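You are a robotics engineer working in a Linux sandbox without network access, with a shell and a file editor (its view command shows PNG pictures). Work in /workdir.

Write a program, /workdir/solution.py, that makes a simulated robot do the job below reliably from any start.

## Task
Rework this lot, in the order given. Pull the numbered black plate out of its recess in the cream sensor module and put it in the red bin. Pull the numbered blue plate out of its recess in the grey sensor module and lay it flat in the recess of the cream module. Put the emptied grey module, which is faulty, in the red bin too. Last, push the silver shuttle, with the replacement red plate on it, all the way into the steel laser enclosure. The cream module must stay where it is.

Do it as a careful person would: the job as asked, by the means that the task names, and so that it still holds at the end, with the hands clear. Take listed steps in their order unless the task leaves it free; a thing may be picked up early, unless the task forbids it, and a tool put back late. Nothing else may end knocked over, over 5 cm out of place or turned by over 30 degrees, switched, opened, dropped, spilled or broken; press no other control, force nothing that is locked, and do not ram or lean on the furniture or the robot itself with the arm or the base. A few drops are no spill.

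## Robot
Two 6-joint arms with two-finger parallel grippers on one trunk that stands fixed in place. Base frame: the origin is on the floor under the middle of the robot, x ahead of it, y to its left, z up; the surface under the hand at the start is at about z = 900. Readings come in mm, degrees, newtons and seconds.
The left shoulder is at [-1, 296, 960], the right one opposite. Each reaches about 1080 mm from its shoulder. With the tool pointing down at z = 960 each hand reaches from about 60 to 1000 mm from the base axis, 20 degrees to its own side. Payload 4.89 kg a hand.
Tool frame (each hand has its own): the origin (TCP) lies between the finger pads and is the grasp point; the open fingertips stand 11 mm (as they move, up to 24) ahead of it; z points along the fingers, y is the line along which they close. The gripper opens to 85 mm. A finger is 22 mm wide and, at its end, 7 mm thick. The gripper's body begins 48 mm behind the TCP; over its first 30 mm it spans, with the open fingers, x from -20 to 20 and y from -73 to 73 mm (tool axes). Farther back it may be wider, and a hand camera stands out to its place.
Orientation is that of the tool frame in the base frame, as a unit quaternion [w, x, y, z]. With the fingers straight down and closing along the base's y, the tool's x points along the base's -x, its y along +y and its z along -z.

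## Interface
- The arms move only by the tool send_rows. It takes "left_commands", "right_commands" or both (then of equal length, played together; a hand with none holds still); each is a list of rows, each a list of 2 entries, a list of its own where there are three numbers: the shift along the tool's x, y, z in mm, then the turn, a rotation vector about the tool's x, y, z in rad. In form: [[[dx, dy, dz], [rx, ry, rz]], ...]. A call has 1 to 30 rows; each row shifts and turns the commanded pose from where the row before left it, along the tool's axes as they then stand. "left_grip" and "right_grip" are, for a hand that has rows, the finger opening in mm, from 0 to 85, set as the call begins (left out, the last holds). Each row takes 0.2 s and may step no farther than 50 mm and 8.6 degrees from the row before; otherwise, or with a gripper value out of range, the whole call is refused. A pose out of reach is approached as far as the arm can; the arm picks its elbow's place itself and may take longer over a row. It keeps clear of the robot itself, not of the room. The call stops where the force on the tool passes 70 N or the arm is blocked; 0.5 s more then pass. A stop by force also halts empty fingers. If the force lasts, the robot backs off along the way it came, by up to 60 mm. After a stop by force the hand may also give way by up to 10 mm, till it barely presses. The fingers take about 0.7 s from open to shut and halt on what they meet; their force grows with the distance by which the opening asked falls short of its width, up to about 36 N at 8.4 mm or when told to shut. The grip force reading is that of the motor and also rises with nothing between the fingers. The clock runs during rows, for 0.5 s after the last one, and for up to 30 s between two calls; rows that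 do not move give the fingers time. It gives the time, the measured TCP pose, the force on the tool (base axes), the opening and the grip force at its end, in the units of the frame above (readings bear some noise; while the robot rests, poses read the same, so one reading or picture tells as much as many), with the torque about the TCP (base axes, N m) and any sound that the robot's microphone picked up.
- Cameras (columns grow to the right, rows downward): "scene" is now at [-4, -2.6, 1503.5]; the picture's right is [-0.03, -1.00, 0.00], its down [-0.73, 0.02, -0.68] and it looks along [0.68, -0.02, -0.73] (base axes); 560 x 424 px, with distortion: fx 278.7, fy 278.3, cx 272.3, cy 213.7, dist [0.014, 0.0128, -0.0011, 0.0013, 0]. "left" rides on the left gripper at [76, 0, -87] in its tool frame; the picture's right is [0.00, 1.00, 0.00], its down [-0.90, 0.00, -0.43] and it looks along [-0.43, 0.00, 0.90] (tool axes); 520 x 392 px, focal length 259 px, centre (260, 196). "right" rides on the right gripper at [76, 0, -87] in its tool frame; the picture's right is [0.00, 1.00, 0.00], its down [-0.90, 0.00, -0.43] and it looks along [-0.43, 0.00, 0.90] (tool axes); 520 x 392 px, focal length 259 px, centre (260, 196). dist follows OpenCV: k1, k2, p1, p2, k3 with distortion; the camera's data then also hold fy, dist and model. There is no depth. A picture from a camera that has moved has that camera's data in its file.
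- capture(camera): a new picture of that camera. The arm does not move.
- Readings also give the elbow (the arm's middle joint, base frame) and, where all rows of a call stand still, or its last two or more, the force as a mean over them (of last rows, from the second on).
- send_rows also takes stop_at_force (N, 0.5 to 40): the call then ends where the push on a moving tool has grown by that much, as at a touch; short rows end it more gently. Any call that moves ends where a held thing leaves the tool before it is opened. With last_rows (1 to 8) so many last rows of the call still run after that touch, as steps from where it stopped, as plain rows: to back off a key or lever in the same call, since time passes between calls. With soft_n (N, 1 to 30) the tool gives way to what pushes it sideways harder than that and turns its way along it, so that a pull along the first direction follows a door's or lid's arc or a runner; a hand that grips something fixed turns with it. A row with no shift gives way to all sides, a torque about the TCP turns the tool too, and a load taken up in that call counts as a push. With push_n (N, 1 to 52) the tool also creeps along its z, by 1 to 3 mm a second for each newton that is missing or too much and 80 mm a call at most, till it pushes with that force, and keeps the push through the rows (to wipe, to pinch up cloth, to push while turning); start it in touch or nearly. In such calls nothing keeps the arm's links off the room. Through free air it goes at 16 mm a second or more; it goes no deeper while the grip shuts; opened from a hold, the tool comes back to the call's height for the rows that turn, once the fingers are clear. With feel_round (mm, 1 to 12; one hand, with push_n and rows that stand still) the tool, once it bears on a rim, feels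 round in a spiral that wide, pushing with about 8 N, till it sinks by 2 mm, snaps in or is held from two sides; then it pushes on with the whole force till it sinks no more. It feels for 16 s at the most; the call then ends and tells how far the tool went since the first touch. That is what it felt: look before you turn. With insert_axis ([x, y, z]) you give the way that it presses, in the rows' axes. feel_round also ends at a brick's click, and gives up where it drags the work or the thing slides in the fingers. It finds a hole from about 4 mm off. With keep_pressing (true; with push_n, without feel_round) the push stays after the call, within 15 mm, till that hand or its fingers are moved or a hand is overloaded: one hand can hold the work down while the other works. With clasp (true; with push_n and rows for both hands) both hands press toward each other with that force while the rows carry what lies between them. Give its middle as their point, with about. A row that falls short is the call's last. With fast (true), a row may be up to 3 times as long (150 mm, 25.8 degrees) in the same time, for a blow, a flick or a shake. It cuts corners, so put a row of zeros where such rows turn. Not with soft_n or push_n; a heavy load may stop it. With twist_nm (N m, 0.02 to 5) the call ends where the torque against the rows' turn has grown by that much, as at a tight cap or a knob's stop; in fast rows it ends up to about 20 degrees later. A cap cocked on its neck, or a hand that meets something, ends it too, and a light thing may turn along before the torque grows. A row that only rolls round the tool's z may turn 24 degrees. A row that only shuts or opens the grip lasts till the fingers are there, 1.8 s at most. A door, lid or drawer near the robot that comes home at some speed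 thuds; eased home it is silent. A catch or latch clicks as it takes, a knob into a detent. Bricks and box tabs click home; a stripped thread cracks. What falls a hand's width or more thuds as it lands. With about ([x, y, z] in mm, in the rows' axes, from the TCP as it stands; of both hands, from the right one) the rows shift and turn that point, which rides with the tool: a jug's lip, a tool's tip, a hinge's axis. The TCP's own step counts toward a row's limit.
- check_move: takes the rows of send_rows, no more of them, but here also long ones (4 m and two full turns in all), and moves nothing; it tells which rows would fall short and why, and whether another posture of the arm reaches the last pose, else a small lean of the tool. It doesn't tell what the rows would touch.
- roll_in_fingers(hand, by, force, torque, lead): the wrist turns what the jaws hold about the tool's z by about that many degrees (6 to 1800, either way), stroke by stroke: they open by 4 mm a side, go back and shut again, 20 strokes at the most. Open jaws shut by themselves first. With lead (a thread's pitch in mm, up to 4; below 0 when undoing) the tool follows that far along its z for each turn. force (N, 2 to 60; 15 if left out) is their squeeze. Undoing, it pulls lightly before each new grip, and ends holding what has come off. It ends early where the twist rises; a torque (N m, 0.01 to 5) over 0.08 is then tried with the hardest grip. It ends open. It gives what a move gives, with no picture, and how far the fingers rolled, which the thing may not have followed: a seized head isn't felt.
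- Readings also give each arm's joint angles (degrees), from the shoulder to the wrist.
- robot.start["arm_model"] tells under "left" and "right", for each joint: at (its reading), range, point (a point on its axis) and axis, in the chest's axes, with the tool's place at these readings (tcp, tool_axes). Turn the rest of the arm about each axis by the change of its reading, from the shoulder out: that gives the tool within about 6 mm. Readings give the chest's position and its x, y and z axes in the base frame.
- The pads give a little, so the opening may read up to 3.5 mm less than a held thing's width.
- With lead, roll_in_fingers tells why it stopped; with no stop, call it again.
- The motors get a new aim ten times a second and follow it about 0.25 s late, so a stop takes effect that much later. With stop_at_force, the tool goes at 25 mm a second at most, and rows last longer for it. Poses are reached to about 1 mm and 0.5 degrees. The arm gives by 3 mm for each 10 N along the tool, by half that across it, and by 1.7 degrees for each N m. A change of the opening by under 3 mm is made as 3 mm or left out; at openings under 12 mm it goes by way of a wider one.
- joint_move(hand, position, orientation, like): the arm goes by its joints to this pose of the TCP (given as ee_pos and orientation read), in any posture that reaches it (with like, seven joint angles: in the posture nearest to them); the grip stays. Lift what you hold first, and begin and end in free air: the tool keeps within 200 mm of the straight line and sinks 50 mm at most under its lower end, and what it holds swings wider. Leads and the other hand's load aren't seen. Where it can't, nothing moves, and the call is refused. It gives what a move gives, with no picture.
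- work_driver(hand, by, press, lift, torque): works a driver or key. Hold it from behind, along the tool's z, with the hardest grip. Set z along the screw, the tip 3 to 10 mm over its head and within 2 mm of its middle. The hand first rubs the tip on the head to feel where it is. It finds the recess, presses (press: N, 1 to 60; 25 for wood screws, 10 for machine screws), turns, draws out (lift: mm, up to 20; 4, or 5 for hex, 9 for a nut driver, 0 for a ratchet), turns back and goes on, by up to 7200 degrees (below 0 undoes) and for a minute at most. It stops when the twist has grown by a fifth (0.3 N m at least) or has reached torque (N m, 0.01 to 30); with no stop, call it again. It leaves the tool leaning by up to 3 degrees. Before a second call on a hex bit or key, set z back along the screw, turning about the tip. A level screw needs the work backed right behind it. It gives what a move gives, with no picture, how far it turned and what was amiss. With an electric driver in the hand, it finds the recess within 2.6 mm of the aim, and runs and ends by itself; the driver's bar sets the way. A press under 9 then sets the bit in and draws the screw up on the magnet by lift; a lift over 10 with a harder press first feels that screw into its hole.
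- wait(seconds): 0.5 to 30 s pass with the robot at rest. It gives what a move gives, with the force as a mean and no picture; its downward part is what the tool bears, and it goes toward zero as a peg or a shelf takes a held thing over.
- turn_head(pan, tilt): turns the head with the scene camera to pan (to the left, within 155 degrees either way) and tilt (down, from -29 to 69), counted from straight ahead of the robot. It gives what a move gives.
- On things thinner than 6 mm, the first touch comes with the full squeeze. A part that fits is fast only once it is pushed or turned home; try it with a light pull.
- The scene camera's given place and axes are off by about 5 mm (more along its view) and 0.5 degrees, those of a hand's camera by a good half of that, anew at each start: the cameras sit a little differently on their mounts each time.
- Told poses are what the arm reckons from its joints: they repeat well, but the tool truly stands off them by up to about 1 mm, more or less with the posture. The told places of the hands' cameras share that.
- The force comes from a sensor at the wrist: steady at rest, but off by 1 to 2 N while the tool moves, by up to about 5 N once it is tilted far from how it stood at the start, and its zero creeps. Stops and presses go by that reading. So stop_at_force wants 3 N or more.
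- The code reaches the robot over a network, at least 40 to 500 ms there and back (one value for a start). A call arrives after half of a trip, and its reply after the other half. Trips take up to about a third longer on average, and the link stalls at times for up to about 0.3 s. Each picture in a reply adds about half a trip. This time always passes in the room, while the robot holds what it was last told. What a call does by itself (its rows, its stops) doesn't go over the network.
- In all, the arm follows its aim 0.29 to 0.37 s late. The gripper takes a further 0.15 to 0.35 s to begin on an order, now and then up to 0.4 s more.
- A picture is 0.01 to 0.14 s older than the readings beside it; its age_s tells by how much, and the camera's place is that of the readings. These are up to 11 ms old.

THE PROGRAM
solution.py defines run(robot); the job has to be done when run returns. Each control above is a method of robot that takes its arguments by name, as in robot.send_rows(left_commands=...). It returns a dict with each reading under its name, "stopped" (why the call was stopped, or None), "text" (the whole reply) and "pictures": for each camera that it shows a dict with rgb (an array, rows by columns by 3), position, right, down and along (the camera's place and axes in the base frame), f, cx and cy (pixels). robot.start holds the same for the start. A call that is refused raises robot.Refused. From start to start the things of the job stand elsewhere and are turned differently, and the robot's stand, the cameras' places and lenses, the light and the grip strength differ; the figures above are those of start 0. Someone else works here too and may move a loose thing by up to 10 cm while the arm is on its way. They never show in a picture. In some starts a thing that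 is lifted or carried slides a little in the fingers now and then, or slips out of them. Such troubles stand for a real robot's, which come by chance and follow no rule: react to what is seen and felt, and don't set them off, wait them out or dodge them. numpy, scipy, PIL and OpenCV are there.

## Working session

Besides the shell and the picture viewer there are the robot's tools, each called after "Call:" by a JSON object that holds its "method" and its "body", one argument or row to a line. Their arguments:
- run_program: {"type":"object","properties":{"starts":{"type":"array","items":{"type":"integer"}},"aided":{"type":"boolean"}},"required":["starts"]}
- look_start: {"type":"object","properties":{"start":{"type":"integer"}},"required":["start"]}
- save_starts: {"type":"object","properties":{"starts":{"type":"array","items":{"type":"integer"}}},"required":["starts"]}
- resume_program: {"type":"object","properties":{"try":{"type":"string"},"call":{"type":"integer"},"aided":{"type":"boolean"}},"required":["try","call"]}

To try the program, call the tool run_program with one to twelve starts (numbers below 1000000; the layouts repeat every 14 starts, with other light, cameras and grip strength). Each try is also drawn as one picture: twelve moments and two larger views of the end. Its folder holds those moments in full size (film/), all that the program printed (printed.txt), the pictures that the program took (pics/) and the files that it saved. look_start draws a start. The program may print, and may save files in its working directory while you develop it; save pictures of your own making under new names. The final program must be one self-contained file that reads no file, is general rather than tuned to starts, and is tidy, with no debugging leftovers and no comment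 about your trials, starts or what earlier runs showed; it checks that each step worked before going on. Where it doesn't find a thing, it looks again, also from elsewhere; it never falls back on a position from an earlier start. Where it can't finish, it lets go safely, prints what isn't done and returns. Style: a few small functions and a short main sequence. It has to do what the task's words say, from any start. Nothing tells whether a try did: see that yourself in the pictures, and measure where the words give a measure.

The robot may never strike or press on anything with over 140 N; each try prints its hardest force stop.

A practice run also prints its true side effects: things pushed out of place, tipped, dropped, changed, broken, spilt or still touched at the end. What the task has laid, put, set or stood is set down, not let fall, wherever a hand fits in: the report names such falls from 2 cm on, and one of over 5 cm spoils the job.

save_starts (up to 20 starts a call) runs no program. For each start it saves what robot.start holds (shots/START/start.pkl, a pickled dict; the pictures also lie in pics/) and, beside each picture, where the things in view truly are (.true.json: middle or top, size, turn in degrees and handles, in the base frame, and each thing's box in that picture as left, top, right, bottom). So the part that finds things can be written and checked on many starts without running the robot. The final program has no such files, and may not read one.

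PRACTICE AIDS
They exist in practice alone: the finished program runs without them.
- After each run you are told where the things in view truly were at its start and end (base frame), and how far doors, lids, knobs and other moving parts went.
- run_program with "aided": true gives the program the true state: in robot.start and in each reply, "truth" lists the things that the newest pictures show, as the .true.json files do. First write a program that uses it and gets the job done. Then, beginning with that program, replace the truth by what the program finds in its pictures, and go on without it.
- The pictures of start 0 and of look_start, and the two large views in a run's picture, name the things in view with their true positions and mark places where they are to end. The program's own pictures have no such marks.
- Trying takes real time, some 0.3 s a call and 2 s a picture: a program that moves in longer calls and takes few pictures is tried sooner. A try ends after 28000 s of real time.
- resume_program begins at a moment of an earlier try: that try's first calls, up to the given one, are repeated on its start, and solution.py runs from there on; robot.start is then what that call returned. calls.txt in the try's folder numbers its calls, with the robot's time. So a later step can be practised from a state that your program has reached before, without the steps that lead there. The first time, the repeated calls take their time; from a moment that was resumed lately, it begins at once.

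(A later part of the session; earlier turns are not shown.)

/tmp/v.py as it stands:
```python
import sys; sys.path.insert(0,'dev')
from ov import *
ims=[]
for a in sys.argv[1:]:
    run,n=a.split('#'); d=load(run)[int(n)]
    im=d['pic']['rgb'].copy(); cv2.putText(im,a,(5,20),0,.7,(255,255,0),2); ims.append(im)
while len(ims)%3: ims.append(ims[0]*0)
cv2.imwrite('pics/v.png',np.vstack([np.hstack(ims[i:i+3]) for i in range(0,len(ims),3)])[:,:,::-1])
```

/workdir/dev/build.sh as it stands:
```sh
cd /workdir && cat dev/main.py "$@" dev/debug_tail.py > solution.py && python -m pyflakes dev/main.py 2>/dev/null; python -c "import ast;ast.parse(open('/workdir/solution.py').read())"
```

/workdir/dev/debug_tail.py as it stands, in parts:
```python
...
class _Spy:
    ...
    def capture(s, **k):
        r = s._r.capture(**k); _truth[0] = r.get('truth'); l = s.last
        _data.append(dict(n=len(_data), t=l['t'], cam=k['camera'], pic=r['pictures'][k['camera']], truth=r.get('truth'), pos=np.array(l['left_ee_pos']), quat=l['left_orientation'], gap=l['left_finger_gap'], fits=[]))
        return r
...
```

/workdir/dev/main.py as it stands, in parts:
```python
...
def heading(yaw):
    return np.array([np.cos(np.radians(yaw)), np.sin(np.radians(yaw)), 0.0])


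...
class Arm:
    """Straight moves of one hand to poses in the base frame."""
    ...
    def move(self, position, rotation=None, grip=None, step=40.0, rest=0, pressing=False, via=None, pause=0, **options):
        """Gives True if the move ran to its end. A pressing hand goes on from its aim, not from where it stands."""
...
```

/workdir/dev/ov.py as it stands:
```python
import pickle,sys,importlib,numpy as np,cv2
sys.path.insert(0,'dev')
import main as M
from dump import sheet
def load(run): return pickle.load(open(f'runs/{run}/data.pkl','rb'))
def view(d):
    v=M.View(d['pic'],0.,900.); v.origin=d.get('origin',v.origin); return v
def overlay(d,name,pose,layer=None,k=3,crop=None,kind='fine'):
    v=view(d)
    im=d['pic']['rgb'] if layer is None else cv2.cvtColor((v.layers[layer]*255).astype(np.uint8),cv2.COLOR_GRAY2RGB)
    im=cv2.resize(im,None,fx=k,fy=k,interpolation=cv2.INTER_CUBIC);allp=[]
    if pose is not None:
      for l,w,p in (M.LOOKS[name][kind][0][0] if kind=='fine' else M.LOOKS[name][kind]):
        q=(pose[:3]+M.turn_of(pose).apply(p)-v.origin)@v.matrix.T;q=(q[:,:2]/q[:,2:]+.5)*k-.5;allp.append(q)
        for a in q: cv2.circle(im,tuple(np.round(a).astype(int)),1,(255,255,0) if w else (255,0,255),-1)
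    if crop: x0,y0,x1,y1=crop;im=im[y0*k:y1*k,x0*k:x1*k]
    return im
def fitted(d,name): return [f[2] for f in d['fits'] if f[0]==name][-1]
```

```bash
cd /workdir && grep -h -B3 "rock_out -> False" runs/048_*/log.txt | cut -c1-170 | head -60
```

```text
  63.6 rock_out 922.892225277386 -1.0 8
  67.0     stop touch  [415.8 251.8 937.4] gap 55.9 F [-0.7, -0.2, 0.2]
  71.3     stop touch  [424.3 252.1 944.3] gap 49.6 F [0.2, -0.2, -0.4]
  73.2 rock_out -> False
--
 109.0 rock_out 922.7764819000588 -1.0 8
 112.2     stop touch  [415.6 251.7 937.1] gap 56.4 F [-0.4, 0.2, 0.9]
 116.8     stop touch  [425.5 251.9 944.3] gap 49.6 F [0.7, -0.8, 1.4]
 118.7 rock_out -> False
--
 154.7 rock_out 922.7648387672061 -1.0 8
 158.0     stop touch  [415.4 252.7 937.1] gap 56.4 F [-0.7, -0.3, 1.0]
 162.3     stop touch  [420.2 251.6 944.0] gap 49.6 F [1.0, -0.4, 2.2]
 164.4 rock_out -> False
--
 185.3 rock_out 922.8343740517496 -1.0 8
 188.7     stop touch  [415.7 251.6 937.2] gap 56.4 F [-1.3, -0.5, 0.8]
 192.9     stop touch  [420.2 252.6 944.2] gap 49.6 F [0.4, -1.5, 2.6]
 194.9 rock_out -> False
--
 418.1 rock_out 925.0978954935484 -1.0 11
 421.7     stop touch  [580.0  31.0 937.4] gap 56.4 F [-1.2, -1.0, 0.1]
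 426.2     stop touch  [586.4  30.4 946.5] gap 49.1 F [1.6, -0.2, 2.0]
 428.1 rock_out -> False
--
  74.4 rock_out 922.3518951908625 -1.0 8
  79.0     stop touch  [466.6 302.9 937.2] gap 55.9 F [-0.1, 0.3, 0.6]
  84.3     stop touch  [475.6 302.1 944.3] gap 49.7 F [0.1, 0.0, 3.3]
  86.5 rock_out -> False
--
 133.4 rock_out 922.1049646529107 -1.0 8
 138.0     stop touch  [467.2 302.2 937.0] gap 56.4 F [0.0, 0.5, 0.3]
 143.8     stop touch  [475.1 301.6 944.1] gap 49.7 F [-0.9, 0.9, 2.2]
 146.1 rock_out -> False
--
 447.1 rock_out 924.359722215592 -1.0 11
 451.7     stop touch  [631.6  80.9 937.6] gap 56.4 F [0.1, 0.9, 0.2]
 456.8     stop touch  [640.8  81.7 946.6] gap 49.2 F [0.6, 1.2, 2.0]
 459.1 rock_out -> False
--
 505.5 rock_out 924.5285675570864 -1.0 11
 510.1     stop touch  [632.2  81.5 937.4] gap 56.4 F [0.5, 0.4, -0.2]
 515.6     stop touch  [640.9  81.7 946.5] gap 49.7 F [0.7, 0.2, 2.0]
 517.7 rock_out -> False
--
  94.7 rock_out 921.057251510776 -1.0 8
  99.0     stop touch  [416.2 251.0 936.3] gap 56.6 F [0.0, -0.2, 0.6]
 104.0     stop touch  [423.4 251.4 943.6] gap 49.5 F [1.2, -0.2, 1.8]
 106.2 rock_out -> False
--
 142.6 rock_out 921.0515010688116 -1.0 8
 146.8     stop touch  [416.1 250.3 936.2] gap 56.6 F [0.1, 0.3, 0.7]
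 152.2     stop touch  [422.6 251.7 943.7] gap 49.5 F [1.1, 0.0, 1.5]
 154.2 rock_out -> False
--
 516.8 rock_out 925.4179114992457 -1.0 11
 520.5     stop touch  [580.8  29.9 937.7] gap 56.4 F [-0.3, -0.5, 2.0]
 525.3     stop touch  [592.1  31.1 946.5] gap 49.6 F [1.3, -0.7, 1.0]
 527.0 rock_out -> False
--
```

```bash
cd /workdir && awk '$1>=188 && $1<=252' runs/048_start177/log.txt | cut -c1-170 | grep -v "lies_in\|module None"; echo; awk '$1>=588 && $1<=690' runs/048_start175/log.txt | cut -c1-170 | grep -v "lies_in\|module None\|fit bin"; echo; awk '$1>=223 && $1<=240' runs/048_start181/log.txt | cut -c1-170 | grep -v "lies_in\|module None"; python /tmp/v.py 048_start177#27 048_start177#28 048_start177#31 048_start175#127 048_start175#128 048_start175#68 048_start180#91 048_start180#92 048_start181#28
```

```text
 188.5   #22 fit black plate None score 0.39 
 188.5   #22 fit black plate [490.3 269.6 908.1  82.0   1.5  11.6] score 0.39 0.39 0.38 0.29 err [ 1.3  0.6 -0.4] yaw -0.0 tilt 10
 190.6   #23 fit black plate None score 0.36 
 190.6   #23 fit black plate [490.0 269.6 908.0  82.0   1.8  10.9] score 0.36 0.36 0.35 0.24 err [ 1.0  0.6 -0.5] yaw -0.0 tilt 10
 190.6 slide_bin 82
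 209.5   #24 fit bin None score 0.49 0.49 
 209.5   #24 fit bin [668.7 261.2 990.0 347.3   0.0   0.0] score 0.64 0.64 0.64 0.59 err [-4.3  1.2 -0.0] yaw 0.3 tilt 0
 212.5   #25 fit bin [670.8 260.8 990.0 347.1   0.0   0.0] score 0.71 0.69 err [-2.2  0.8 -0.0] yaw 0.1 tilt 0
 212.5 slide_bin -> True
 214.1   #26 fit bin [670.9 260.9 990.0 347.2   0.0   0.0] score 0.75 0.69 err [-2.1  0.9 -0.0] yaw 0.2 tilt 0
 217.8   #27 fit black plate None score 0.39 
 217.8   #27 fit black plate [490.1 269.4 908.2  82.0   1.2  11.1] score 0.39 0.39 0.37 0.18 err [ 1.1  0.4 -0.3] yaw 0.0 tilt 10
 217.8 push_flat black plate -1.9761548294715356 False
 230.8     stop touch  [479.9 270.4 937.3] gap 0.0 F [-0.1, -1.7, 2.1]
 238.8 push_flat -> True
 242.5   #28 fit bin None score 0.32 0.31 
 242.5   #28 fit bin [632.4 198.6 990.0 341.7   0.0   0.0] score 0.66 0.66 0.57 0.57 err [ 1.4 -0.4 -0.0] yaw -0.3 tilt 0
 245.8   #29 fit bin [629.8 199.8 990.0 342.0   0.0   0.0] score 0.76 0.67 err [-1.2  0.8 -0.0] yaw -0.0 tilt 0
 249.3   #30 fit black plate None score 0.40 
 249.3   #30 fit black plate [504.2 266.8 901.4  87.4   1.3  -0.1] score 0.40 0.40 0.34 0.25 err [ 1.2 -0.2 -1.1] yaw 0.4 tilt 0
 251.5   #31 fit black plate None score 0.40 
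 251.5   #31 fit black plate [503.9 266.8 901.5  87.5   1.2  -0.4] score 0.40 0.40 0.34 0.20 err [ 0.9 -0.2 -1.0] yaw 0.5 tilt 0
 251.5 slide_bin 82
 251.5 slide_bin -> False
 251.5 push_clear black plate 0

 589.2   #68 fit blue plate None score 0.48 
 589.2   #68 fit blue plate [523.0 265.1 914.2  93.9   0.8  30.1] score 0.48 0.48 0.48 0.10 err [ 2.0  1.1 -1.3] yaw -0.1 tilt 31
 589.2 push_flat blue plate 5.346956480589603 True
 603.6     stop touch  [490.8 261.9 948.0] gap 0.0 F [-0.1, 0.0, 0.3]
 606.0     stop touch  [493.6 262.1 948.0] gap 0.0 F [-0.1, -0.1, -0.6]
 606.0 push_flat -> True
 615.3   #70 fit blue plate None score 0.48 
 615.3   #70 fit blue plate [523.4 265.1 915.2  93.9  -0.5  30.7] score 0.48 0.48 0.48 0.10 err [ 2.4  1.1 -0.3] yaw -0.1 tilt 31
 615.3 push_flat blue plate 3.113205854980393 False
 630.4     stop touch  [518.3 265.5 946.7] gap 0.0 F [0.7, 0.5, 0.6]
 640.2 push_flat -> True
 649.9   #72 fit blue plate None score 0.48 
 649.9   #72 fit blue plate [523.2 265.0 914.9  94.0  -0.1  30.3] score 0.48 0.48 0.48 0.10 err [ 2.2  1.0 -0.6] yaw 0.0 tilt 30
 649.9 push_clear blue plate 0
 649.9 push_clear -> False
 649.9 pinch_up blue plate
 661.4     stop touch  [523.1 262.0 942.5] gap 58.3 F [0.2, 1.1, 0.8]
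 661.4 pinch_up -> False
 669.0   #74 fit blue plate None score 0.48 
 669.0   #74 fit blue plate [523.3 265.2 915.3  94.0  -0.3  30.7] score 0.48 0.37 0.23 0.09 err [ 2.3  1.2 -0.2] yaw -0.0 tilt 30
 669.0 pinch_up blue plate
 680.0     stop touch  [523.3 262.7 942.4] gap 58.3 F [-0.3, 1.3, 0.8]
 680.0 pinch_up -> False
 687.6   #76 fit blue plate None score 0.47 
 687.6   #76 fit blue plate [523.5 265.0 914.8  94.0  -0.1  30.3] score 0.47 0.44 0.24 0.09 err [ 2.5  1.0 -0.7] yaw 0.0 tilt 30
 687.6 push_flat blue plate 3.9368612163276597 True

 224.1   #28 fit black plate None score 0.54 
 224.1   #28 fit black plate [553.2 349.6 901.2  84.2   0.6  -1.0] score 0.54 0.10 0.10 0.08 err [ 0.2  0.6 -1.3] yaw 0.2 tilt 0
 224.1 slide_bin 82
 224.1 slide_bin -> False
 224.1 push_clear black plate 0
 224.1 push_clear -> False
 224.1 pinch_up black plate
 232.0     stop touch  [553.7 346.3 967.2] gap 58.4 F [-1.2, -0.4, 1.6]
 232.0 pinch_up -> False
 236.3   #29 fit bin [684.1 256.2 990.2 158.9   0.0   0.0] score 0.83 0.64 err [-0.9  1.2  0.2] yaw -0.1 tilt 0
 239.5   #30 fit black plate None score 0.54 
 239.5   #30 fit black plate [553.2 349.7 900.9  84.1   0.4  -0.5] score 0.54 0.12 0.10 0.09 err [ 0.2  0.7 -1.6] yaw 0.1 tilt 0
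 239.5 slide_bin 82
 239.5 slide_bin -> False
 239.5 pinch_up black plate
```

View /workdir/pics/v.png

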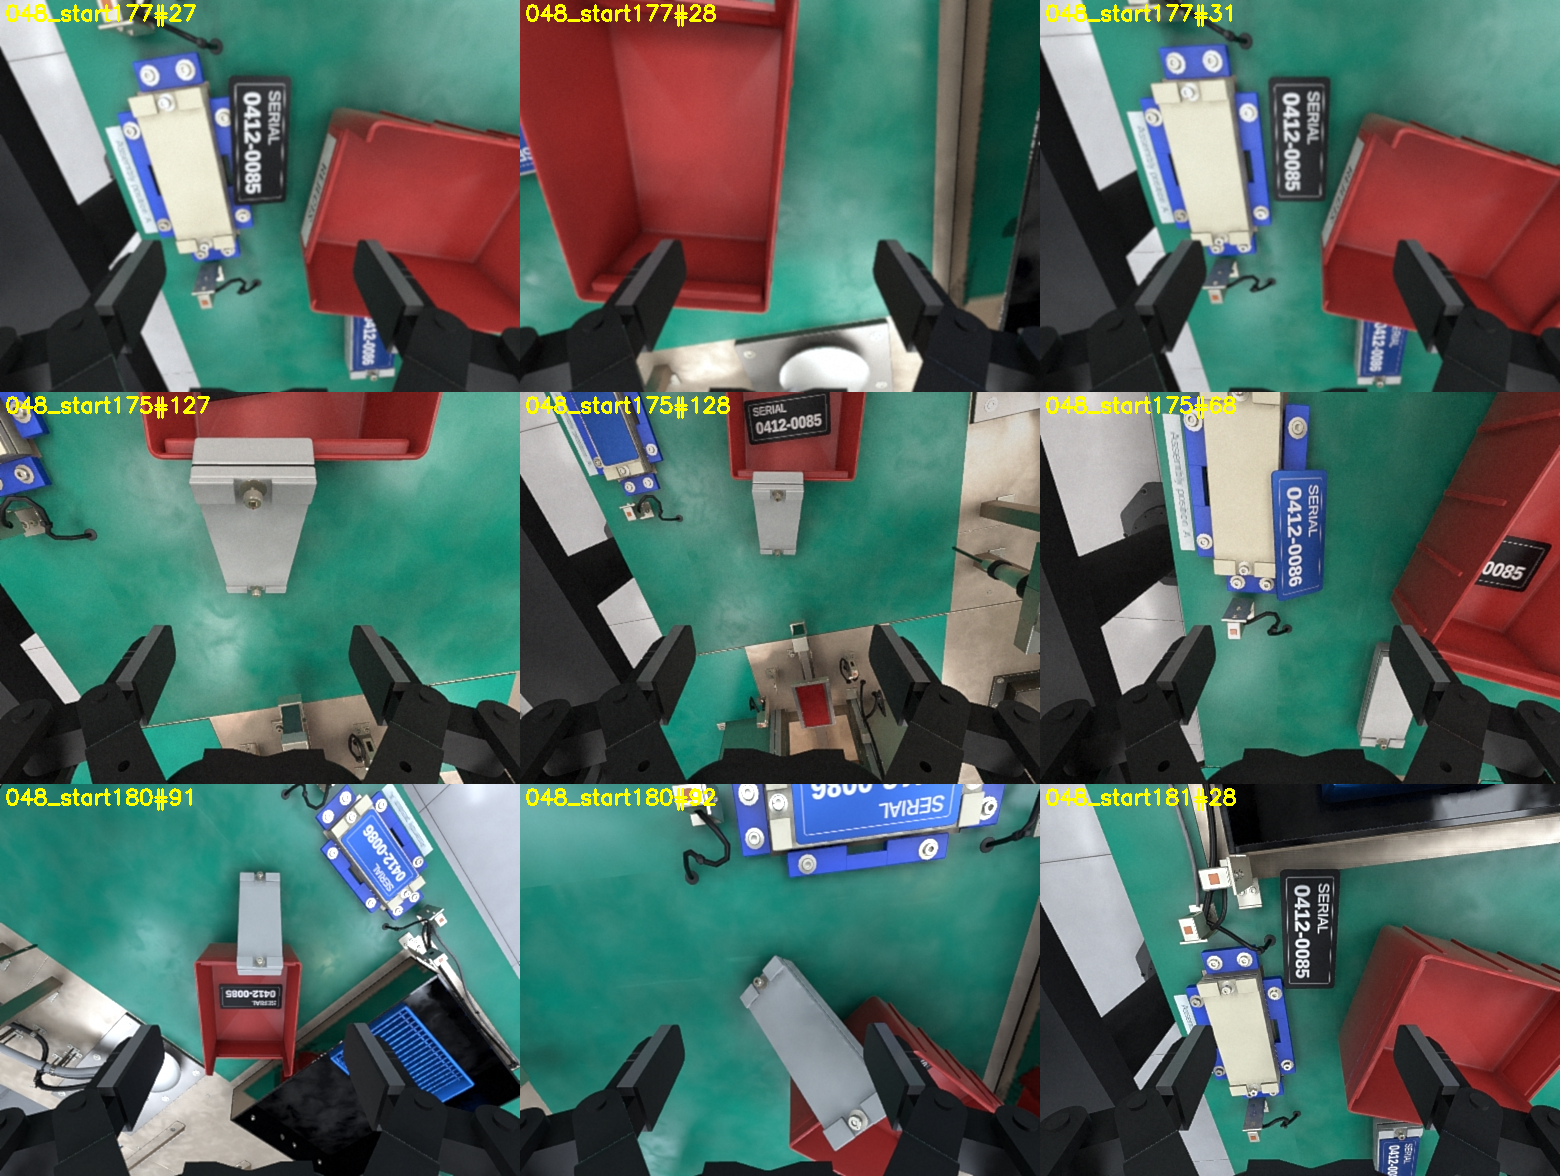

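```bash
cd /workdir && awk '$2>=217 && $2<=243' runs/048_start177/calls.txt; cat > solution.py <<'EOF'
def run(robot):
    print(robot.start['left_ee_pos'], [t for t in robot.capture(camera='left')['truth'] if 'bin' in t['name']])
EOF
```

```text
107 217.8 s send_rows
108 217.9 s capture
109 223.8 s send_rows
110 228.3 s send_rows
111 230.8 s send_rows
112 237.5 s send_rows
113 238.8 s send_rows
114 240.8 s send_rows
115 242.5 s send_rows
116 242.6 s capture
```

Call:
{"method": "resume_program", "body": {
  "try": "048_start177",
  "call": 113,
  "aided": true
}}

```text
start 177: the program ran to its end; ended at 239 s after 1 calls; force stops 0; side effects: reject bin was pushed out of place; marked is still touched; reject bin is still touched; picture: runs/049_start177/film.png
truly, at the start (base frame, mm): marked plate middle [425.0, 251.0, 923.0], turned -90.0 degrees; reject bin middle [633.0, 259.0, 945.0], turned -103.0 degrees; marked plate middle [590.0, 30.0, 925.0], turned -90.0 degrees; recess of the cream module top [425.0, 251.0, 922.0], turned -90.0 degrees; sensor module middle [590.0, 30.0, 913.0], turned -90.0 degrees; marking shuttle middle [611.0, -234.0, 948.0], slid to 150.0 (shut 0.0, open 150.0); sensor module middle [425.0, 251.0, 911.0], turned -90.0 degrees; laser shutter middle [614.0, -331.0, 1098.0], slid to 99.2 (shut 0.0, open 100.0); blank plate middle [610.0, -270.0, 955.0], turned -90.0 degrees
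truly, at the end (base frame, mm): marked plate middle [503.0, 267.0, 901.0], turned -93.0 degrees; reject bin middle [630.0, 199.0, 945.0], turned -108.0 degrees; marked plate middle [590.0, 30.0, 925.0], turned -90.0 degrees; recess of the cream module top [425.0, 251.0, 922.0], turned -90.0 degrees; sensor module middle [590.0, 30.0, 913.0], turned -90.0 degrees; marking shuttle middle [611.0, -234.0, 948.0], slid to 150.0 (shut 0.0, open 150.0); sensor module middle [425.0, 251.0, 911.0], turned -90.0 degrees; blue slotted tray middle [597.0, 567.0, 930.0], turned -90.0 degrees; black feed box middle [679.0, 587.0, 935.0], turned -90.0 degrees; laser shutter middle [614.0, -331.0, 1098.0], slid to 99.2 (shut 0.0, open 100.0)
truly, parts that move: marking shuttle slides from 0 (shut) to 150 (open) mm: 150 at the start, 150 to 150 on the way, 150 at the end; laser shutter slides from 0 (shut) to 100 (open) mm: 99.2 at the start, 99.2 to 99.2 on the way, 99.2 at the end
[530.6, 267.8, 929.4] [{'name': 'reject bin', 'centre': [630.0, 199.0, 945.0], 'size': [140.0, 200.0, 90.0], 'yaw': -108.0, 'tilt': 0, 'foot_top_z': [900.0, 990.0], 'handles': [[537.0, 228.0, 945.0]]}]
```

Call:
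{"method": "resume_program", "body": {
  "try": "048_start177",
  "call": 116,
  "aided": true
}}

```text
start 177: the program ran to its end; ended at 243 s after 1 calls; force stops 0; side effects: reject bin was pushed out of place; picture: runs/050_start177/film.png
truly, at the start (base frame, mm): marked plate middle [425.0, 251.0, 923.0], turned -90.0 degrees; reject bin middle [633.0, 259.0, 945.0], turned -103.0 degrees; marked plate middle [590.0, 30.0, 925.0], turned -90.0 degrees; recess of the cream module top [425.0, 251.0, 922.0], turned -90.0 degrees; sensor module middle [590.0, 30.0, 913.0], turned -90.0 degrees; marking shuttle middle [611.0, -234.0, 948.0], slid to 150.0 (shut 0.0, open 150.0); sensor module middle [425.0, 251.0, 911.0], turned -90.0 degrees; laser shutter middle [614.0, -331.0, 1098.0], slid to 99.2 (shut 0.0, open 100.0); blank plate middle [610.0, -270.0, 955.0], turned -90.0 degrees
truly, at the end (base frame, mm): marked plate middle [503.0, 267.0, 901.0], turned -93.0 degrees; reject bin middle [631.0, 199.0, 945.0], turned -108.0 degrees; marked plate middle [590.0, 30.0, 925.0], turned -90.0 degrees; recess of the cream module top [425.0, 251.0, 922.0], turned -90.0 degrees; sensor module middle [590.0, 30.0, 913.0], turned -90.0 degrees; marking shuttle middle [611.0, -234.0, 948.0], slid to 150.0 (shut 0.0, open 150.0); sensor module middle [425.0, 251.0, 911.0], turned -90.0 degrees; blue slotted tray middle [597.0, 567.0, 930.0], turned -90.0 degrees; black feed box middle [679.0, 587.0, 935.0], turned -90.0 degrees; electric screwdriver middle [875.0, -19.0, 1102.0], turned -90.0 degrees; laser shutter middle [614.0, -331.0, 1098.0], slid to 99.2 (shut 0.0, open 100.0)
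truly, parts that move: marking shuttle slides from 0 (shut) to 150 (open) mm: 150 at the start, 150 to 150 on the way, 150 at the end; laser shutter slides from 0 (shut) to 100 (open) mm: 99.2 at the start, 99.2 to 99.2 on the way, 99.2 at the end
[662.3, 263.5, 1045.2] [{'name': 'reject bin', 'centre': [631.0, 199.0, 945.0], 'size': [140.0, 200.0, 90.0], 'yaw': -108.0, 'tilt': 0, 'foot_top_z': [900.0, 990.0], 'handles': [[539.0, 229.0, 945.0]]}]
```

```bash
cd /workdir && awk '$2>=589 && $2<=607' runs/048_start175/calls.txt; cat > dev/x_t.py <<'EOF'

def run(robot):
    arm = Arm(robot, 'left'); way = heading(5.3)
    p0 = arm.position.copy()
    for i in range(8):
        arm.move(arm.position + 3 * way, step=1.5, push_n=4)
        print(arm.position - p0, robot.last['left_ft_force'], robot.last['stopped'])
    print(robot.last['text'][:600])
    print([t for t in robot.capture(camera='left')['truth'] if t['name'] in ('marked plate', 'sensor module')])
EOF
sh dev/build.sh dev/x_t.py
```

```text
289 589.2 s send_rows
290 589.5 s capture
291 596.4 s send_rows
292 600.8 s send_rows
293 603.6 s send_rows
294 606.0 s send_rows
```

Call:
{"method": "resume_program", "body": {
  "try": "048_start175",
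  "call": 293,
  "aided": true
}}

```text
start 175: the program ran to its end; ended at 616 s after 9 calls; force stops 0; side effects: marked was dropped, not set down; marked doesn't lie flat; marked plate was let fall 10 cm into its place; picture: runs/051_start175/film.png
truly, at the start (base frame, mm): marked plate middle [475.0, 301.0, 923.0], turned -90.0 degrees; reject bin middle [702.0, 280.0, 945.0], turned 167.0 degrees; marked plate middle [640.0, 80.0, 925.0], turned -90.0 degrees; recess of the cream module top [475.0, 301.0, 922.0], turned -90.0 degrees; sensor module middle [640.0, 80.0, 913.0], turned -90.0 degrees; marking shuttle middle [661.0, -184.0, 948.0], slid to 150.0 (shut 0.0, open 150.0); sensor module middle [475.0, 301.0, 911.0], turned -90.0 degrees; laser shutter middle [664.0, -281.0, 1098.0], slid to 99.2 (shut 0.0, open 100.0); right lid screw of the cream module middle [475.0, 237.0, 928.0], turned to 0.0 degrees (shut 0.0, open 1800.0); blank plate middle [660.0, -220.0, 955.0], turned -90.0 degrees
truly, at the end (base frame, mm): marked plate middle [692.0, 254.0, 905.0], turned -6.0 degrees; reject bin middle [703.0, 280.0, 945.0], turned 166.0 degrees; marked plate middle [534.0, 265.0, 910.0], turned -89.0 degrees; recess of the cream module top [474.0, 301.0, 922.0], turned -90.0 degrees; sensor module middle [640.0, 80.0, 913.0], turned -90.0 degrees; marking shuttle middle [661.0, -184.0, 948.0], slid to 150.0 (shut 0.0, open 150.0); sensor module middle [474.0, 301.0, 911.0], turned -90.0 degrees; right lid screw of the cream module middle [474.0, 237.0, 928.0], turned to 0.0 degrees (shut 0.0, open 1800.0); left lid screw of the cream module middle [474.0, 365.0, 928.0], turned to 0.0 degrees (shut 0.0, open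 1800.0); blue slotted tray middle [647.0, 617.0, 930.0], turned -90.0 degrees; black feed box middle [729.0, 637.0, 935.0], turned -90.0 degrees
truly, parts that move: marking shuttle slides from 0 (shut) to 150 (open) mm: 150 at the start, 150 to 150 on the way, 150 at the end; laser shutter slides from 0 (shut) to 100 (open) mm: 99.2 at the start, 99.2 to 99.2 on the way, 99.2 at the end; right lid screw of the cream module turns from 0 (shut) to 1800 (open) degrees: 0 at the start, 0 to 0 on the way, 0 at the end; left lid screw of the cream module turns from 0 (shut) to 1800 (open) degrees: 0 at the start, 0 to 0 on the way, 0 at the end
[ 0.0  0.0 -0.1] [-3.9, -0.3, 8.4] None
[2.5 0.3 0.2] [-5.9, -1.2, 9.2] None
[4.5 0.3 0.0] [-6.3, -0.1, 9.4] None
[8.8 0.6 0.6] [-4.9, 0.2, 13.0] None
[13.4  0.6  0.3] [-2.3, -1.2, 9.3] None
[15.8  0.8 -0.1] [-1.8, -1.6, 8.2] None
[18.7  1.3 -0.3] [-3.0, -1.5, 7.1] None
[21.5  2.1 -3.5] [-0.4, 0.0, -0.9] None
t: 615.4
left_ee_pos: [512.5, 264.2, 944.4]
left_orientation: [-0.278, -0.043, 0.96, -0.016]
left_ft_force: [-0.4, 0.0, -0.9]
left_moment: [-0.02, 0.02, 0.03]
left_finger_gap: 0.0
left_gripper_force: 35.1
left_joint angles: [0.8, 19.3, 0.0, 94.6, 81.8, 86.3, 4.9]
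left_elbow: [200.1, 410.9, 1361.1]
right_ee_pos: [230.3, -320.1, 1279.8]
right_orientation: [0.0, 0.0, 1.0, 0.0]
right_ft_force: [-0.6, -0.1, 0.4]
right_moment: [-0.01, -0.07, 0.01]
right_finger_gap: 85.2
right_gripper_force: 0.1
right_joint angles: [-12.3, -39.4, 0.0, 92.8, 53.4, 90.0, -12.2]
right_elbow: [-202.0, -356.0, 1288.0]
lef
[{'name': 'marked plate', 'centre': [692.0, 254.0, 905.0], 'size': [110.0, 50.0, 3.0], 'yaw': -6.0, 'tilt': 0, 'foot_top_z': [904.0, 907.0]}, {'name': 'marked plate', 'centre': [534.0, 265.0, 910.0], 'size': [110.0, 50.0, 3.0], 'yaw': -89.0, 'tilt': 20, 'foot_top_z': [900.0, 920.0]}, {'name': 'sensor module', 'centre': [640.0, 80.0, 913.0], 'size': [142.0, 54.0, 27.0], 'yaw': -90.0, 'tilt': 0, 'foot_top_z': [900.0, 927.0]}, {'name': 'sensor module', 'centre': [474.0, 301.0, 911.0], 'size': [142.0, 54.0, 27.0], 'yaw': -90.0, 'tilt': 0, 'foot_top_z': [898.0, 925.0]}]
```

```bash
cd /workdir && cat > dev/x_t.py <<'EOF'

def run(robot):
    arm = Arm(robot, 'left'); way = heading(5.3)
    p0 = arm.position.copy()
    arm.move(arm.position + 45 * way, step=1.5, via=arm.position, pause=5, push_n=3, stop_at_force=15)
    print(arm.position - p0, robot.last['left_ft_force'], robot.last['stopped'])
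EOF
sh dev/build.sh dev/x_t.py
```

```text
(no output)
```

Call:
{"method": "resume_program", "body": {
  "try": "048_start175",
  "call": 293,
  "aided": true
}}

```text
start 175: the program ran to its end; ended at 608 s after 1 calls; force stops 0; side effects: marked was dropped, not set down; marked doesn't lie flat; marked plate was let fall 10 cm into its place; picture: runs/052_start175/film.png
truly, at the start (base frame, mm): marked plate middle [475.0, 301.0, 923.0], turned -90.0 degrees; reject bin middle [702.0, 280.0, 945.0], turned 167.0 degrees; marked plate middle [640.0, 80.0, 925.0], turned -90.0 degrees; recess of the cream module top [475.0, 301.0, 922.0], turned -90.0 degrees; sensor module middle [640.0, 80.0, 913.0], turned -90.0 degrees; marking shuttle middle [661.0, -184.0, 948.0], slid to 150.0 (shut 0.0, open 150.0); sensor module middle [475.0, 301.0, 911.0], turned -90.0 degrees; laser shutter middle [664.0, -281.0, 1098.0], slid to 99.2 (shut 0.0, open 100.0); right lid screw of the cream module middle [475.0, 237.0, 928.0], turned to 0.0 degrees (shut 0.0, open 1800.0); blank plate middle [660.0, -220.0, 955.0], turned -90.0 degrees
truly, at the end (base frame, mm): marked plate middle [692.0, 254.0, 905.0], turned -6.0 degrees; reject bin middle [703.0, 280.0, 945.0], turned 166.0 degrees; marked plate middle [521.0, 264.0, 914.0], turned -86.0 degrees; recess of the cream module top [474.0, 301.0, 922.0], turned -90.0 degrees; sensor module middle [640.0, 80.0, 913.0], turned -90.0 degrees; marking shuttle middle [661.0, -184.0, 948.0], slid to 150.0 (shut 0.0, open 150.0); sensor module middle [474.0, 301.0, 911.0], turned -90.0 degrees; right lid screw of the cream module middle [474.0, 237.0, 928.0], turned to 0.0 degrees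 (shut 0.0, open 1800.0); left lid screw of the cream module middle [474.0, 365.0, 928.0], turned to 0.0 degrees (shut 0.0, open 1800.0); blue slotted tray middle [647.0, 617.0, 930.0], turned -90.0 degrees; black feed box middle [729.0, 637.0, 935.0], turned -90.0 degrees
truly, parts that move: marking shuttle slides from 0 (shut) to 150 (open) mm: 150 at the start, 150 to 150 on the way, 150 at the end; laser shutter slides from 0 (shut) to 100 (open) mm: 99.2 at the start, 99.2 to 99.2 on the way, 99.2 at the end; right lid screw of the cream module turns from 0 (shut) to 1800 (open) degrees: 0 at the start, 0 to 0 on the way, 0 at the end; left lid screw of the cream module turns from 0 (shut) to 1800 (open) degrees: 0 at the start, 0 to 0 on the way, 0 at the end
[8.2 0.4 0.6] [-0.4, 0.2, -0.7] stopped in row 17 (left hand): the force on the tool changed by as much as was asked; the commanded pose now lies on the row's line, as far along as the tool got
```

```bash
cd /workdir && sed -i 's/via=arm.position, pause=5, push_n=3, stop_at_force=15/push_n=3, stop_at_force=25/' dev/x_t.py && sh dev/build.sh dev/x_t.py
```

```text
(no output)
```

Call:
{"method": "resume_program", "body": {
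  "try": "048_start175",
  "call": 293,
  "aided": true
}}

```text
start 175: the program ran to its end; ended at 612 s after 2 calls; force stops 0; side effects: marked was dropped, not set down; marked plate was let fall 10 cm into its place; picture: runs/053_start175/film.png
truly, at the start (base frame, mm): marked plate middle [475.0, 301.0, 923.0], turned -90.0 degrees; reject bin middle [702.0, 280.0, 945.0], turned 167.0 degrees; marked plate middle [640.0, 80.0, 925.0], turned -90.0 degrees; recess of the cream module top [475.0, 301.0, 922.0], turned -90.0 degrees; sensor module middle [640.0, 80.0, 913.0], turned -90.0 degrees; marking shuttle middle [661.0, -184.0, 948.0], slid to 150.0 (shut 0.0, open 150.0); sensor module middle [475.0, 301.0, 911.0], turned -90.0 degrees; laser shutter middle [664.0, -281.0, 1098.0], slid to 99.2 (shut 0.0, open 100.0); right lid screw of the cream module middle [475.0, 237.0, 928.0], turned to 0.0 degrees (shut 0.0, open 1800.0); blank plate middle [660.0, -220.0, 955.0], turned -90.0 degrees
truly, at the end (base frame, mm): marked plate middle [692.0, 254.0, 905.0], turned -6.0 degrees; reject bin middle [703.0, 280.0, 945.0], turned 166.0 degrees; marked plate middle [547.0, 267.0, 901.0], turned -90.0 degrees; recess of the cream module top [474.0, 301.0, 922.0], turned -90.0 degrees; sensor module middle [640.0, 80.0, 913.0], turned -90.0 degrees; marking shuttle middle [661.0, -184.0, 948.0], slid to 150.0 (shut 0.0, open 150.0); sensor module middle [474.0, 301.0, 911.0], turned -90.0 degrees; right lid screw of the cream module middle [474.0, 237.0, 928.0], turned to 0.0 degrees (shut 0.0, open 1800.0); left lid screw of the cream module middle [474.0, 365.0, 928.0], turned to 0.0 degrees (shut 0.0, open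 1800.0); blue slotted tray middle [647.0, 617.0, 930.0], turned -90.0 degrees; black feed box middle [729.0, 637.0, 935.0], turned -90.0 degrees
truly, parts that move: marking shuttle slides from 0 (shut) to 150 (open) mm: 150 at the start, 150 to 150 on the way, 150 at the end; laser shutter slides from 0 (shut) to 100 (open) mm: 99.2 at the start, 99.2 to 99.2 on the way, 99.2 at the end; right lid screw of the cream module turns from 0 (shut) to 1800 (open) degrees: 0 at the start, 0 to 0 on the way, 0 at the end; left lid screw of the cream module turns from 0 (shut) to 1800 (open) degrees: 0 at the start, 0 to 0 on the way, 0 at the end
[ 35.2   3.3 -13.0] [-0.4, -0.7, 1.1] None
```

```bash
cd /workdir && awk '$2>=497 && $2<=506' runs/040_start163/calls.txt; echo; awk '$2>=983 && $2<=992' runs/027_start124/calls.txt; echo; awk '$2>=126 && $2<=134' runs/041_start1002/calls.txt; grep -B6 -A3 "left the tool" runs/041_start1002/log.txt | tail -12 | cut -c1-170;  grep -B6 -A3 "left the tool" runs/048_start175/log.txt | tail -12 | cut -c1-170; cat > solution.py <<'EOF'
def run(robot):
    robot.wait(seconds=2)
EOF
```

```text
260 498.0 s send_rows
261 499.9 s send_rows
262 501.0 s send_rows
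263 504.2 s send_rows
264 504.3 s capture

387 986.1 s send_rows
388 987.7 s send_rows
389 988.2 s capture
390 990.3 s send_rows
391 990.9 s capture

69 126.6 s send_rows
70 128.4 s send_rows
71 129.7 s send_rows
72 133.0 s send_rows
73 133.1 s capture
 102.0   #14 fit bin [618.9 240.2 990.0  49.0   0.0   0.0] score 0.73 0.65 
--
 116.6     hold True gap 49.1 tip 925.1
 120.4 pinch_up -> True
 120.4 put_in_bin black plate
 120.4 beside_bin black plate
 123.2   #17 foot 1.0 [-0.6 -2.0  0.0 -0.1] hand [479.1 305.3 976.3]
 123.2   #17 fit black plate [477.1 302.8 955.2  48.9  -0.3  -0.1] score 0.71 0.71 
 128.4     stop stopped in row 7 (left hand): the held thing left the tool; the comman  [621.7 237.3 994.6] gap 26.4 F [0.0, -0.2, 0.1]
 128.4 put_in_bin RAISED Slipped()
 133.0   #18 fit bin [618.4 239.9 990.0  48.9   0.0   0.0] score 0.75 0.65 
 136.8   #19 fit black plate None score 0.40 0.03 
 376.4     hold True gap 49.9 tip 901.9
 380.8 pinch_up -> True
 380.8 put_in_bin black plate
 380.8 beside_bin black plate
 385.3   #39 foot 1.0 [1.6 0.7 0.0 0.0] hand [570.5 360.1 974.8]
 385.3   #39 fit black plate [ 572.0  363.4  954.5 -103.5   -1.1    0.3] score 0.73 0.73 err [1.0 1.4 0.0] yaw -0.5 tilt 1
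 391.8     stop stopped in row 7 (left hand): the held thing left the tool; the comman ['heard: thud'] [ 707.7  283.3 1002.2] gap 10.1 F [0.7, 0.1, -0.6]
 391.8 put_in_bin RAISED Slipped()
 397.0   #40 fit bin [704.0 282.7 989.8 256.5   0.0   0.0] score 0.76 0.68 err [ 1.0  2.7 -0.2] yaw 0.5 tilt 0
 401.7   #41 fit black plate None score 0.51 0.21 
```

Call:
{"method": "resume_program", "body": {
  "try": "040_start163",
  "call": 262
}}

```text
start 163: the program ran to its end; ended at 504 s after 1 calls; force stops 0; side effects: none; picture: runs/054_start163/film.png
truly, at the start (base frame, mm): marked plate middle [425.0, 251.0, 923.0], turned -90.0 degrees; reject bin middle [633.0, 259.0, 945.0], turned -103.0 degrees; marked plate middle [590.0, 30.0, 925.0], turned -90.0 degrees; recess of the cream module top [425.0, 251.0, 922.0], turned -90.0 degrees; sensor module middle [590.0, 30.0, 913.0], turned -90.0 degrees; marking shuttle middle [611.0, -234.0, 948.0], slid to 150.0 (shut 0.0, open 150.0); sensor module middle [425.0, 251.0, 911.0], turned -90.0 degrees; right lid screw of the cream module middle [425.0, 187.0, 928.0], turned to 0.0 degrees (shut 0.0, open 1800.0); left lid screw of the cream module middle [425.0, 315.0, 928.0], turned to 0.0 degrees (shut 0.0, open 1800.0); laser shutter middle [614.0, -331.0, 1098.0], slid to 99.2 (shut 0.0, open 100.0); right lid screw of the grey module middle [590.0, -34.0, 930.0], turned to 0.0 degrees (shut 0.0, open 1800.0); blank plate middle [610.0, -270.0, 955.0], turned -90.0 degrees; blue slotted tray middle [597.0, 567.0, 930.0], turned -90.0 degrees
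truly, at the end (base frame, mm): marked plate middle [647.0, 259.0, 905.0], turned -108.0 degrees; reject bin middle [673.0, 259.0, 945.0], turned -103.0 degrees; marked plate middle [590.0, 30.0, 925.0], turned -90.0 degrees; recess of the cream module top [425.0, 251.0, 922.0], turned -90.0 degrees; sensor module middle [590.0, 30.0, 913.0], turned -90.0 degrees; marking shuttle middle [611.0, -234.0, 948.0], slid to 150.0 (shut 0.0, open 150.0); sensor module middle [425.0, 251.0, 911.0], turned -90.0 degrees; left lid screw of the cream module middle [426.0, 315.0, 928.0], turned to 0.0 degrees (shut 0.0, open 1800.0); right lid screw of the cream module middle [425.0, 187.0, 928.0], turned to 0.0 degrees (shut 0.0, open 1800.0); right lid screw of the grey module middle [590.0, -34.0, 930.0], turned to 0.0 degrees (shut 0.0, open 1800.0); blue slotted tray middle [597.0, 567.0, 930.0], turned -90.0 degrees; black feed box middle [679.0, 587.0, 935.0], turned -90.0 degrees; electric screwdriver middle [875.0, -19.0, 1102.0], turned -90.0 degrees; laser shutter middle [614.0, -331.0, 1098.0], slid to 99.2 (shut 0.0, open 100.0)
truly, parts that move: marking shuttle slides from 0 (shut) to 150 (open) mm: 150 at the start, 150 to 150 on the way, 150 at the end; right lid screw of the cream module turns from 0 (shut) to 1800 (open) degrees: 0 at the start, 0 to 0 on the way, 0 at the end; left lid screw of the cream module turns from 0 (shut) to 1800 (open) degrees: 0 at the start, 0 to 0 on the way, 0 at the end; laser shutter slides from 0 (shut) to 100 (open) mm: 99.2 at the start, 99.2 to 99.2 on the way, 99.2 at the end; right lid screw of the grey module turns from 0 (shut) to 1800 (open) degrees: 0 at the start, 0 to 0 on the way, 0 at the end
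```

Call:
{"method": "resume_program", "body": {
  "try": "027_start124",
  "call": 388
}}

```text
start 124: the program ran to its end; ended at 991 s after 1 calls; force stops 0; side effects: marked was dropped, not set down; module was dropped, not set down; marked plate was let fall 10 cm into its place; sensor module was let fall 9 cm into its place; picture: runs/055_start124/film.png
truly, at the start (base frame, mm): marked plate middle [475.0, 251.0, 923.0], turned -90.0 degrees; reject bin middle [752.0, 286.0, 945.0], turned 133.0 degrees; marked plate middle [640.0, 30.0, 925.0], turned -90.0 degrees; recess of the cream module top [475.0, 251.0, 922.0], turned -90.0 degrees; sensor module middle [640.0, 30.0, 913.0], turned -90.0 degrees; marking shuttle middle [661.0, -234.0, 948.0], slid to 150.0 (shut 0.0, open 150.0); sensor module middle [475.0, 251.0, 911.0], turned -90.0 degrees; laser shutter middle [664.0, -331.0, 1098.0], slid to 99.2 (shut 0.0, open 100.0)
truly, at the end (base frame, mm): marked plate middle [707.0, 237.0, 905.0], turned -46.0 degrees; reject bin middle [752.0, 286.0, 945.0], turned 133.0 degrees; marked plate middle [473.0, 251.0, 923.0], turned -90.0 degrees; recess of the cream module top [474.0, 251.0, 922.0], turned -90.0 degrees; sensor module middle [760.0, 268.0, 919.0], turned 38.0 degrees; marking shuttle middle [661.0, -234.0, 948.0], slid to 150.0 (shut 0.0, open 150.0); sensor module middle [474.0, 251.0, 911.0], turned -90.0 degrees; blue slotted tray middle [647.0, 567.0, 930.0], turned -90.0 degrees; black feed box middle [729.0, 587.0, 935.0], turned -90.0 degrees; electric screwdriver middle [925.0, -19.0, 1102.0], turned -90.0 degrees
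truly, parts that move: marking shuttle slides from 0 (shut) to 150 (open) mm: 150 at the start, 150 to 150 on the way, 150 at the end; laser shutter slides from 0 (shut) to 100 (open) mm: 99.2 at the start, 99.2 to 99.2 on the way, 99.2 at the end
```

Call:
{"method": "resume_program", "body": {
  "try": "041_start1002",
  "call": 71
}}

```text
start 1002: the program ran to its end; ended at 132 s after 1 calls; force stops 0; side effects: none; picture: runs/056_start1002/film.png
truly, at the start (base frame, mm): marked plate middle [425.0, 251.0, 923.0], turned -90.0 degrees; reject bin middle [619.0, 240.0, 945.0], turned -41.0 degrees; marked plate middle [590.0, 30.0, 925.0], turned -90.0 degrees; recess of the cream module top [425.0, 251.0, 922.0], turned -90.0 degrees; sensor module middle [590.0, 30.0, 913.0], turned -90.0 degrees; marking shuttle middle [611.0, -234.0, 948.0], slid to 150.0 (shut 0.0, open 150.0); sensor module middle [425.0, 251.0, 911.0], turned -90.0 degrees; laser shutter middle [614.0, -331.0, 1098.0], slid to 99.2 (shut 0.0, open 100.0); right lid screw of the cream module middle [425.0, 187.0, 928.0], turned to 0.0 degrees (shut 0.0, open 1800.0); left lid screw of the cream module middle [425.0, 315.0, 928.0], turned to 0.0 degrees (shut 0.0, open 1800.0); blank plate middle [610.0, -270.0, 955.0], turned -90.0 degrees; right lid screw of the grey module middle [590.0, -34.0, 930.0], turned to 0.0 degrees (shut 0.0, open 1800.0); blue slotted tray middle [597.0, 567.0, 930.0], turned -90.0 degrees
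truly, at the end (base frame, mm): marked plate middle [603.0, 209.0, 905.0], turned 91.0 degrees; reject bin middle [619.0, 240.0, 945.0], turned -41.0 degrees; marked plate middle [590.0, 30.0, 925.0], turned -90.0 degrees; recess of the cream module top [425.0, 251.0, 922.0], turned -90.0 degrees; sensor module middle [590.0, 30.0, 913.0], turned -90.0 degrees; marking shuttle middle [611.0, -234.0, 948.0], slid to 150.0 (shut 0.0, open 150.0); sensor module middle [425.0, 251.0, 911.0], turned -90.0 degrees; right lid screw of the cream module middle [425.0, 187.0, 928.0], turned to 0.0 degrees (shut 0.0, open 1800.0); left lid screw of the cream module middle [425.0, 315.0, 928.0], turned to 0.0 degrees (shut 0.0, open 1800.0); right lid screw of the grey module middle [590.0, -34.0, 930.0], turned to 0.0 degrees (shut 0.0, open 1800.0); blue slotted tray middle [597.0, 567.0, 930.0], turned -90.0 degrees; black feed box middle [679.0, 587.0, 935.0], turned -90.0 degrees; electric screwdriver middle [875.0, -19.0, 1102.0], turned -90.0 degrees; laser shutter middle [614.0, -331.0, 1098.0], slid to 99.2 (shut 0.0, open 100.0)
truly, parts that move: marking shuttle slides from 0 (shut) to 150 (open) mm: 150 at the start, 150 to 150 on the way, 150 at the end; laser shutter slides from 0 (shut) to 100 (open) mm: 99.2 at the start, 99.2 to 99.2 on the way, 99.2 at the end; right lid screw of the cream module turns from 0 (shut) to 1800 (open) degrees: 0 at the start, 0 to 0 on the way, 0 at the end; left lid screw of the cream module turns from 0 (shut) to 1800 (open) degrees: 0 at the start, 0 to 0 on the way, 0 at the end; right lid screw of the grey module turns from 0 (shut) to 1800 (open) degrees: 0 at the start, 0 to 0 on the way, 0 at the end
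```

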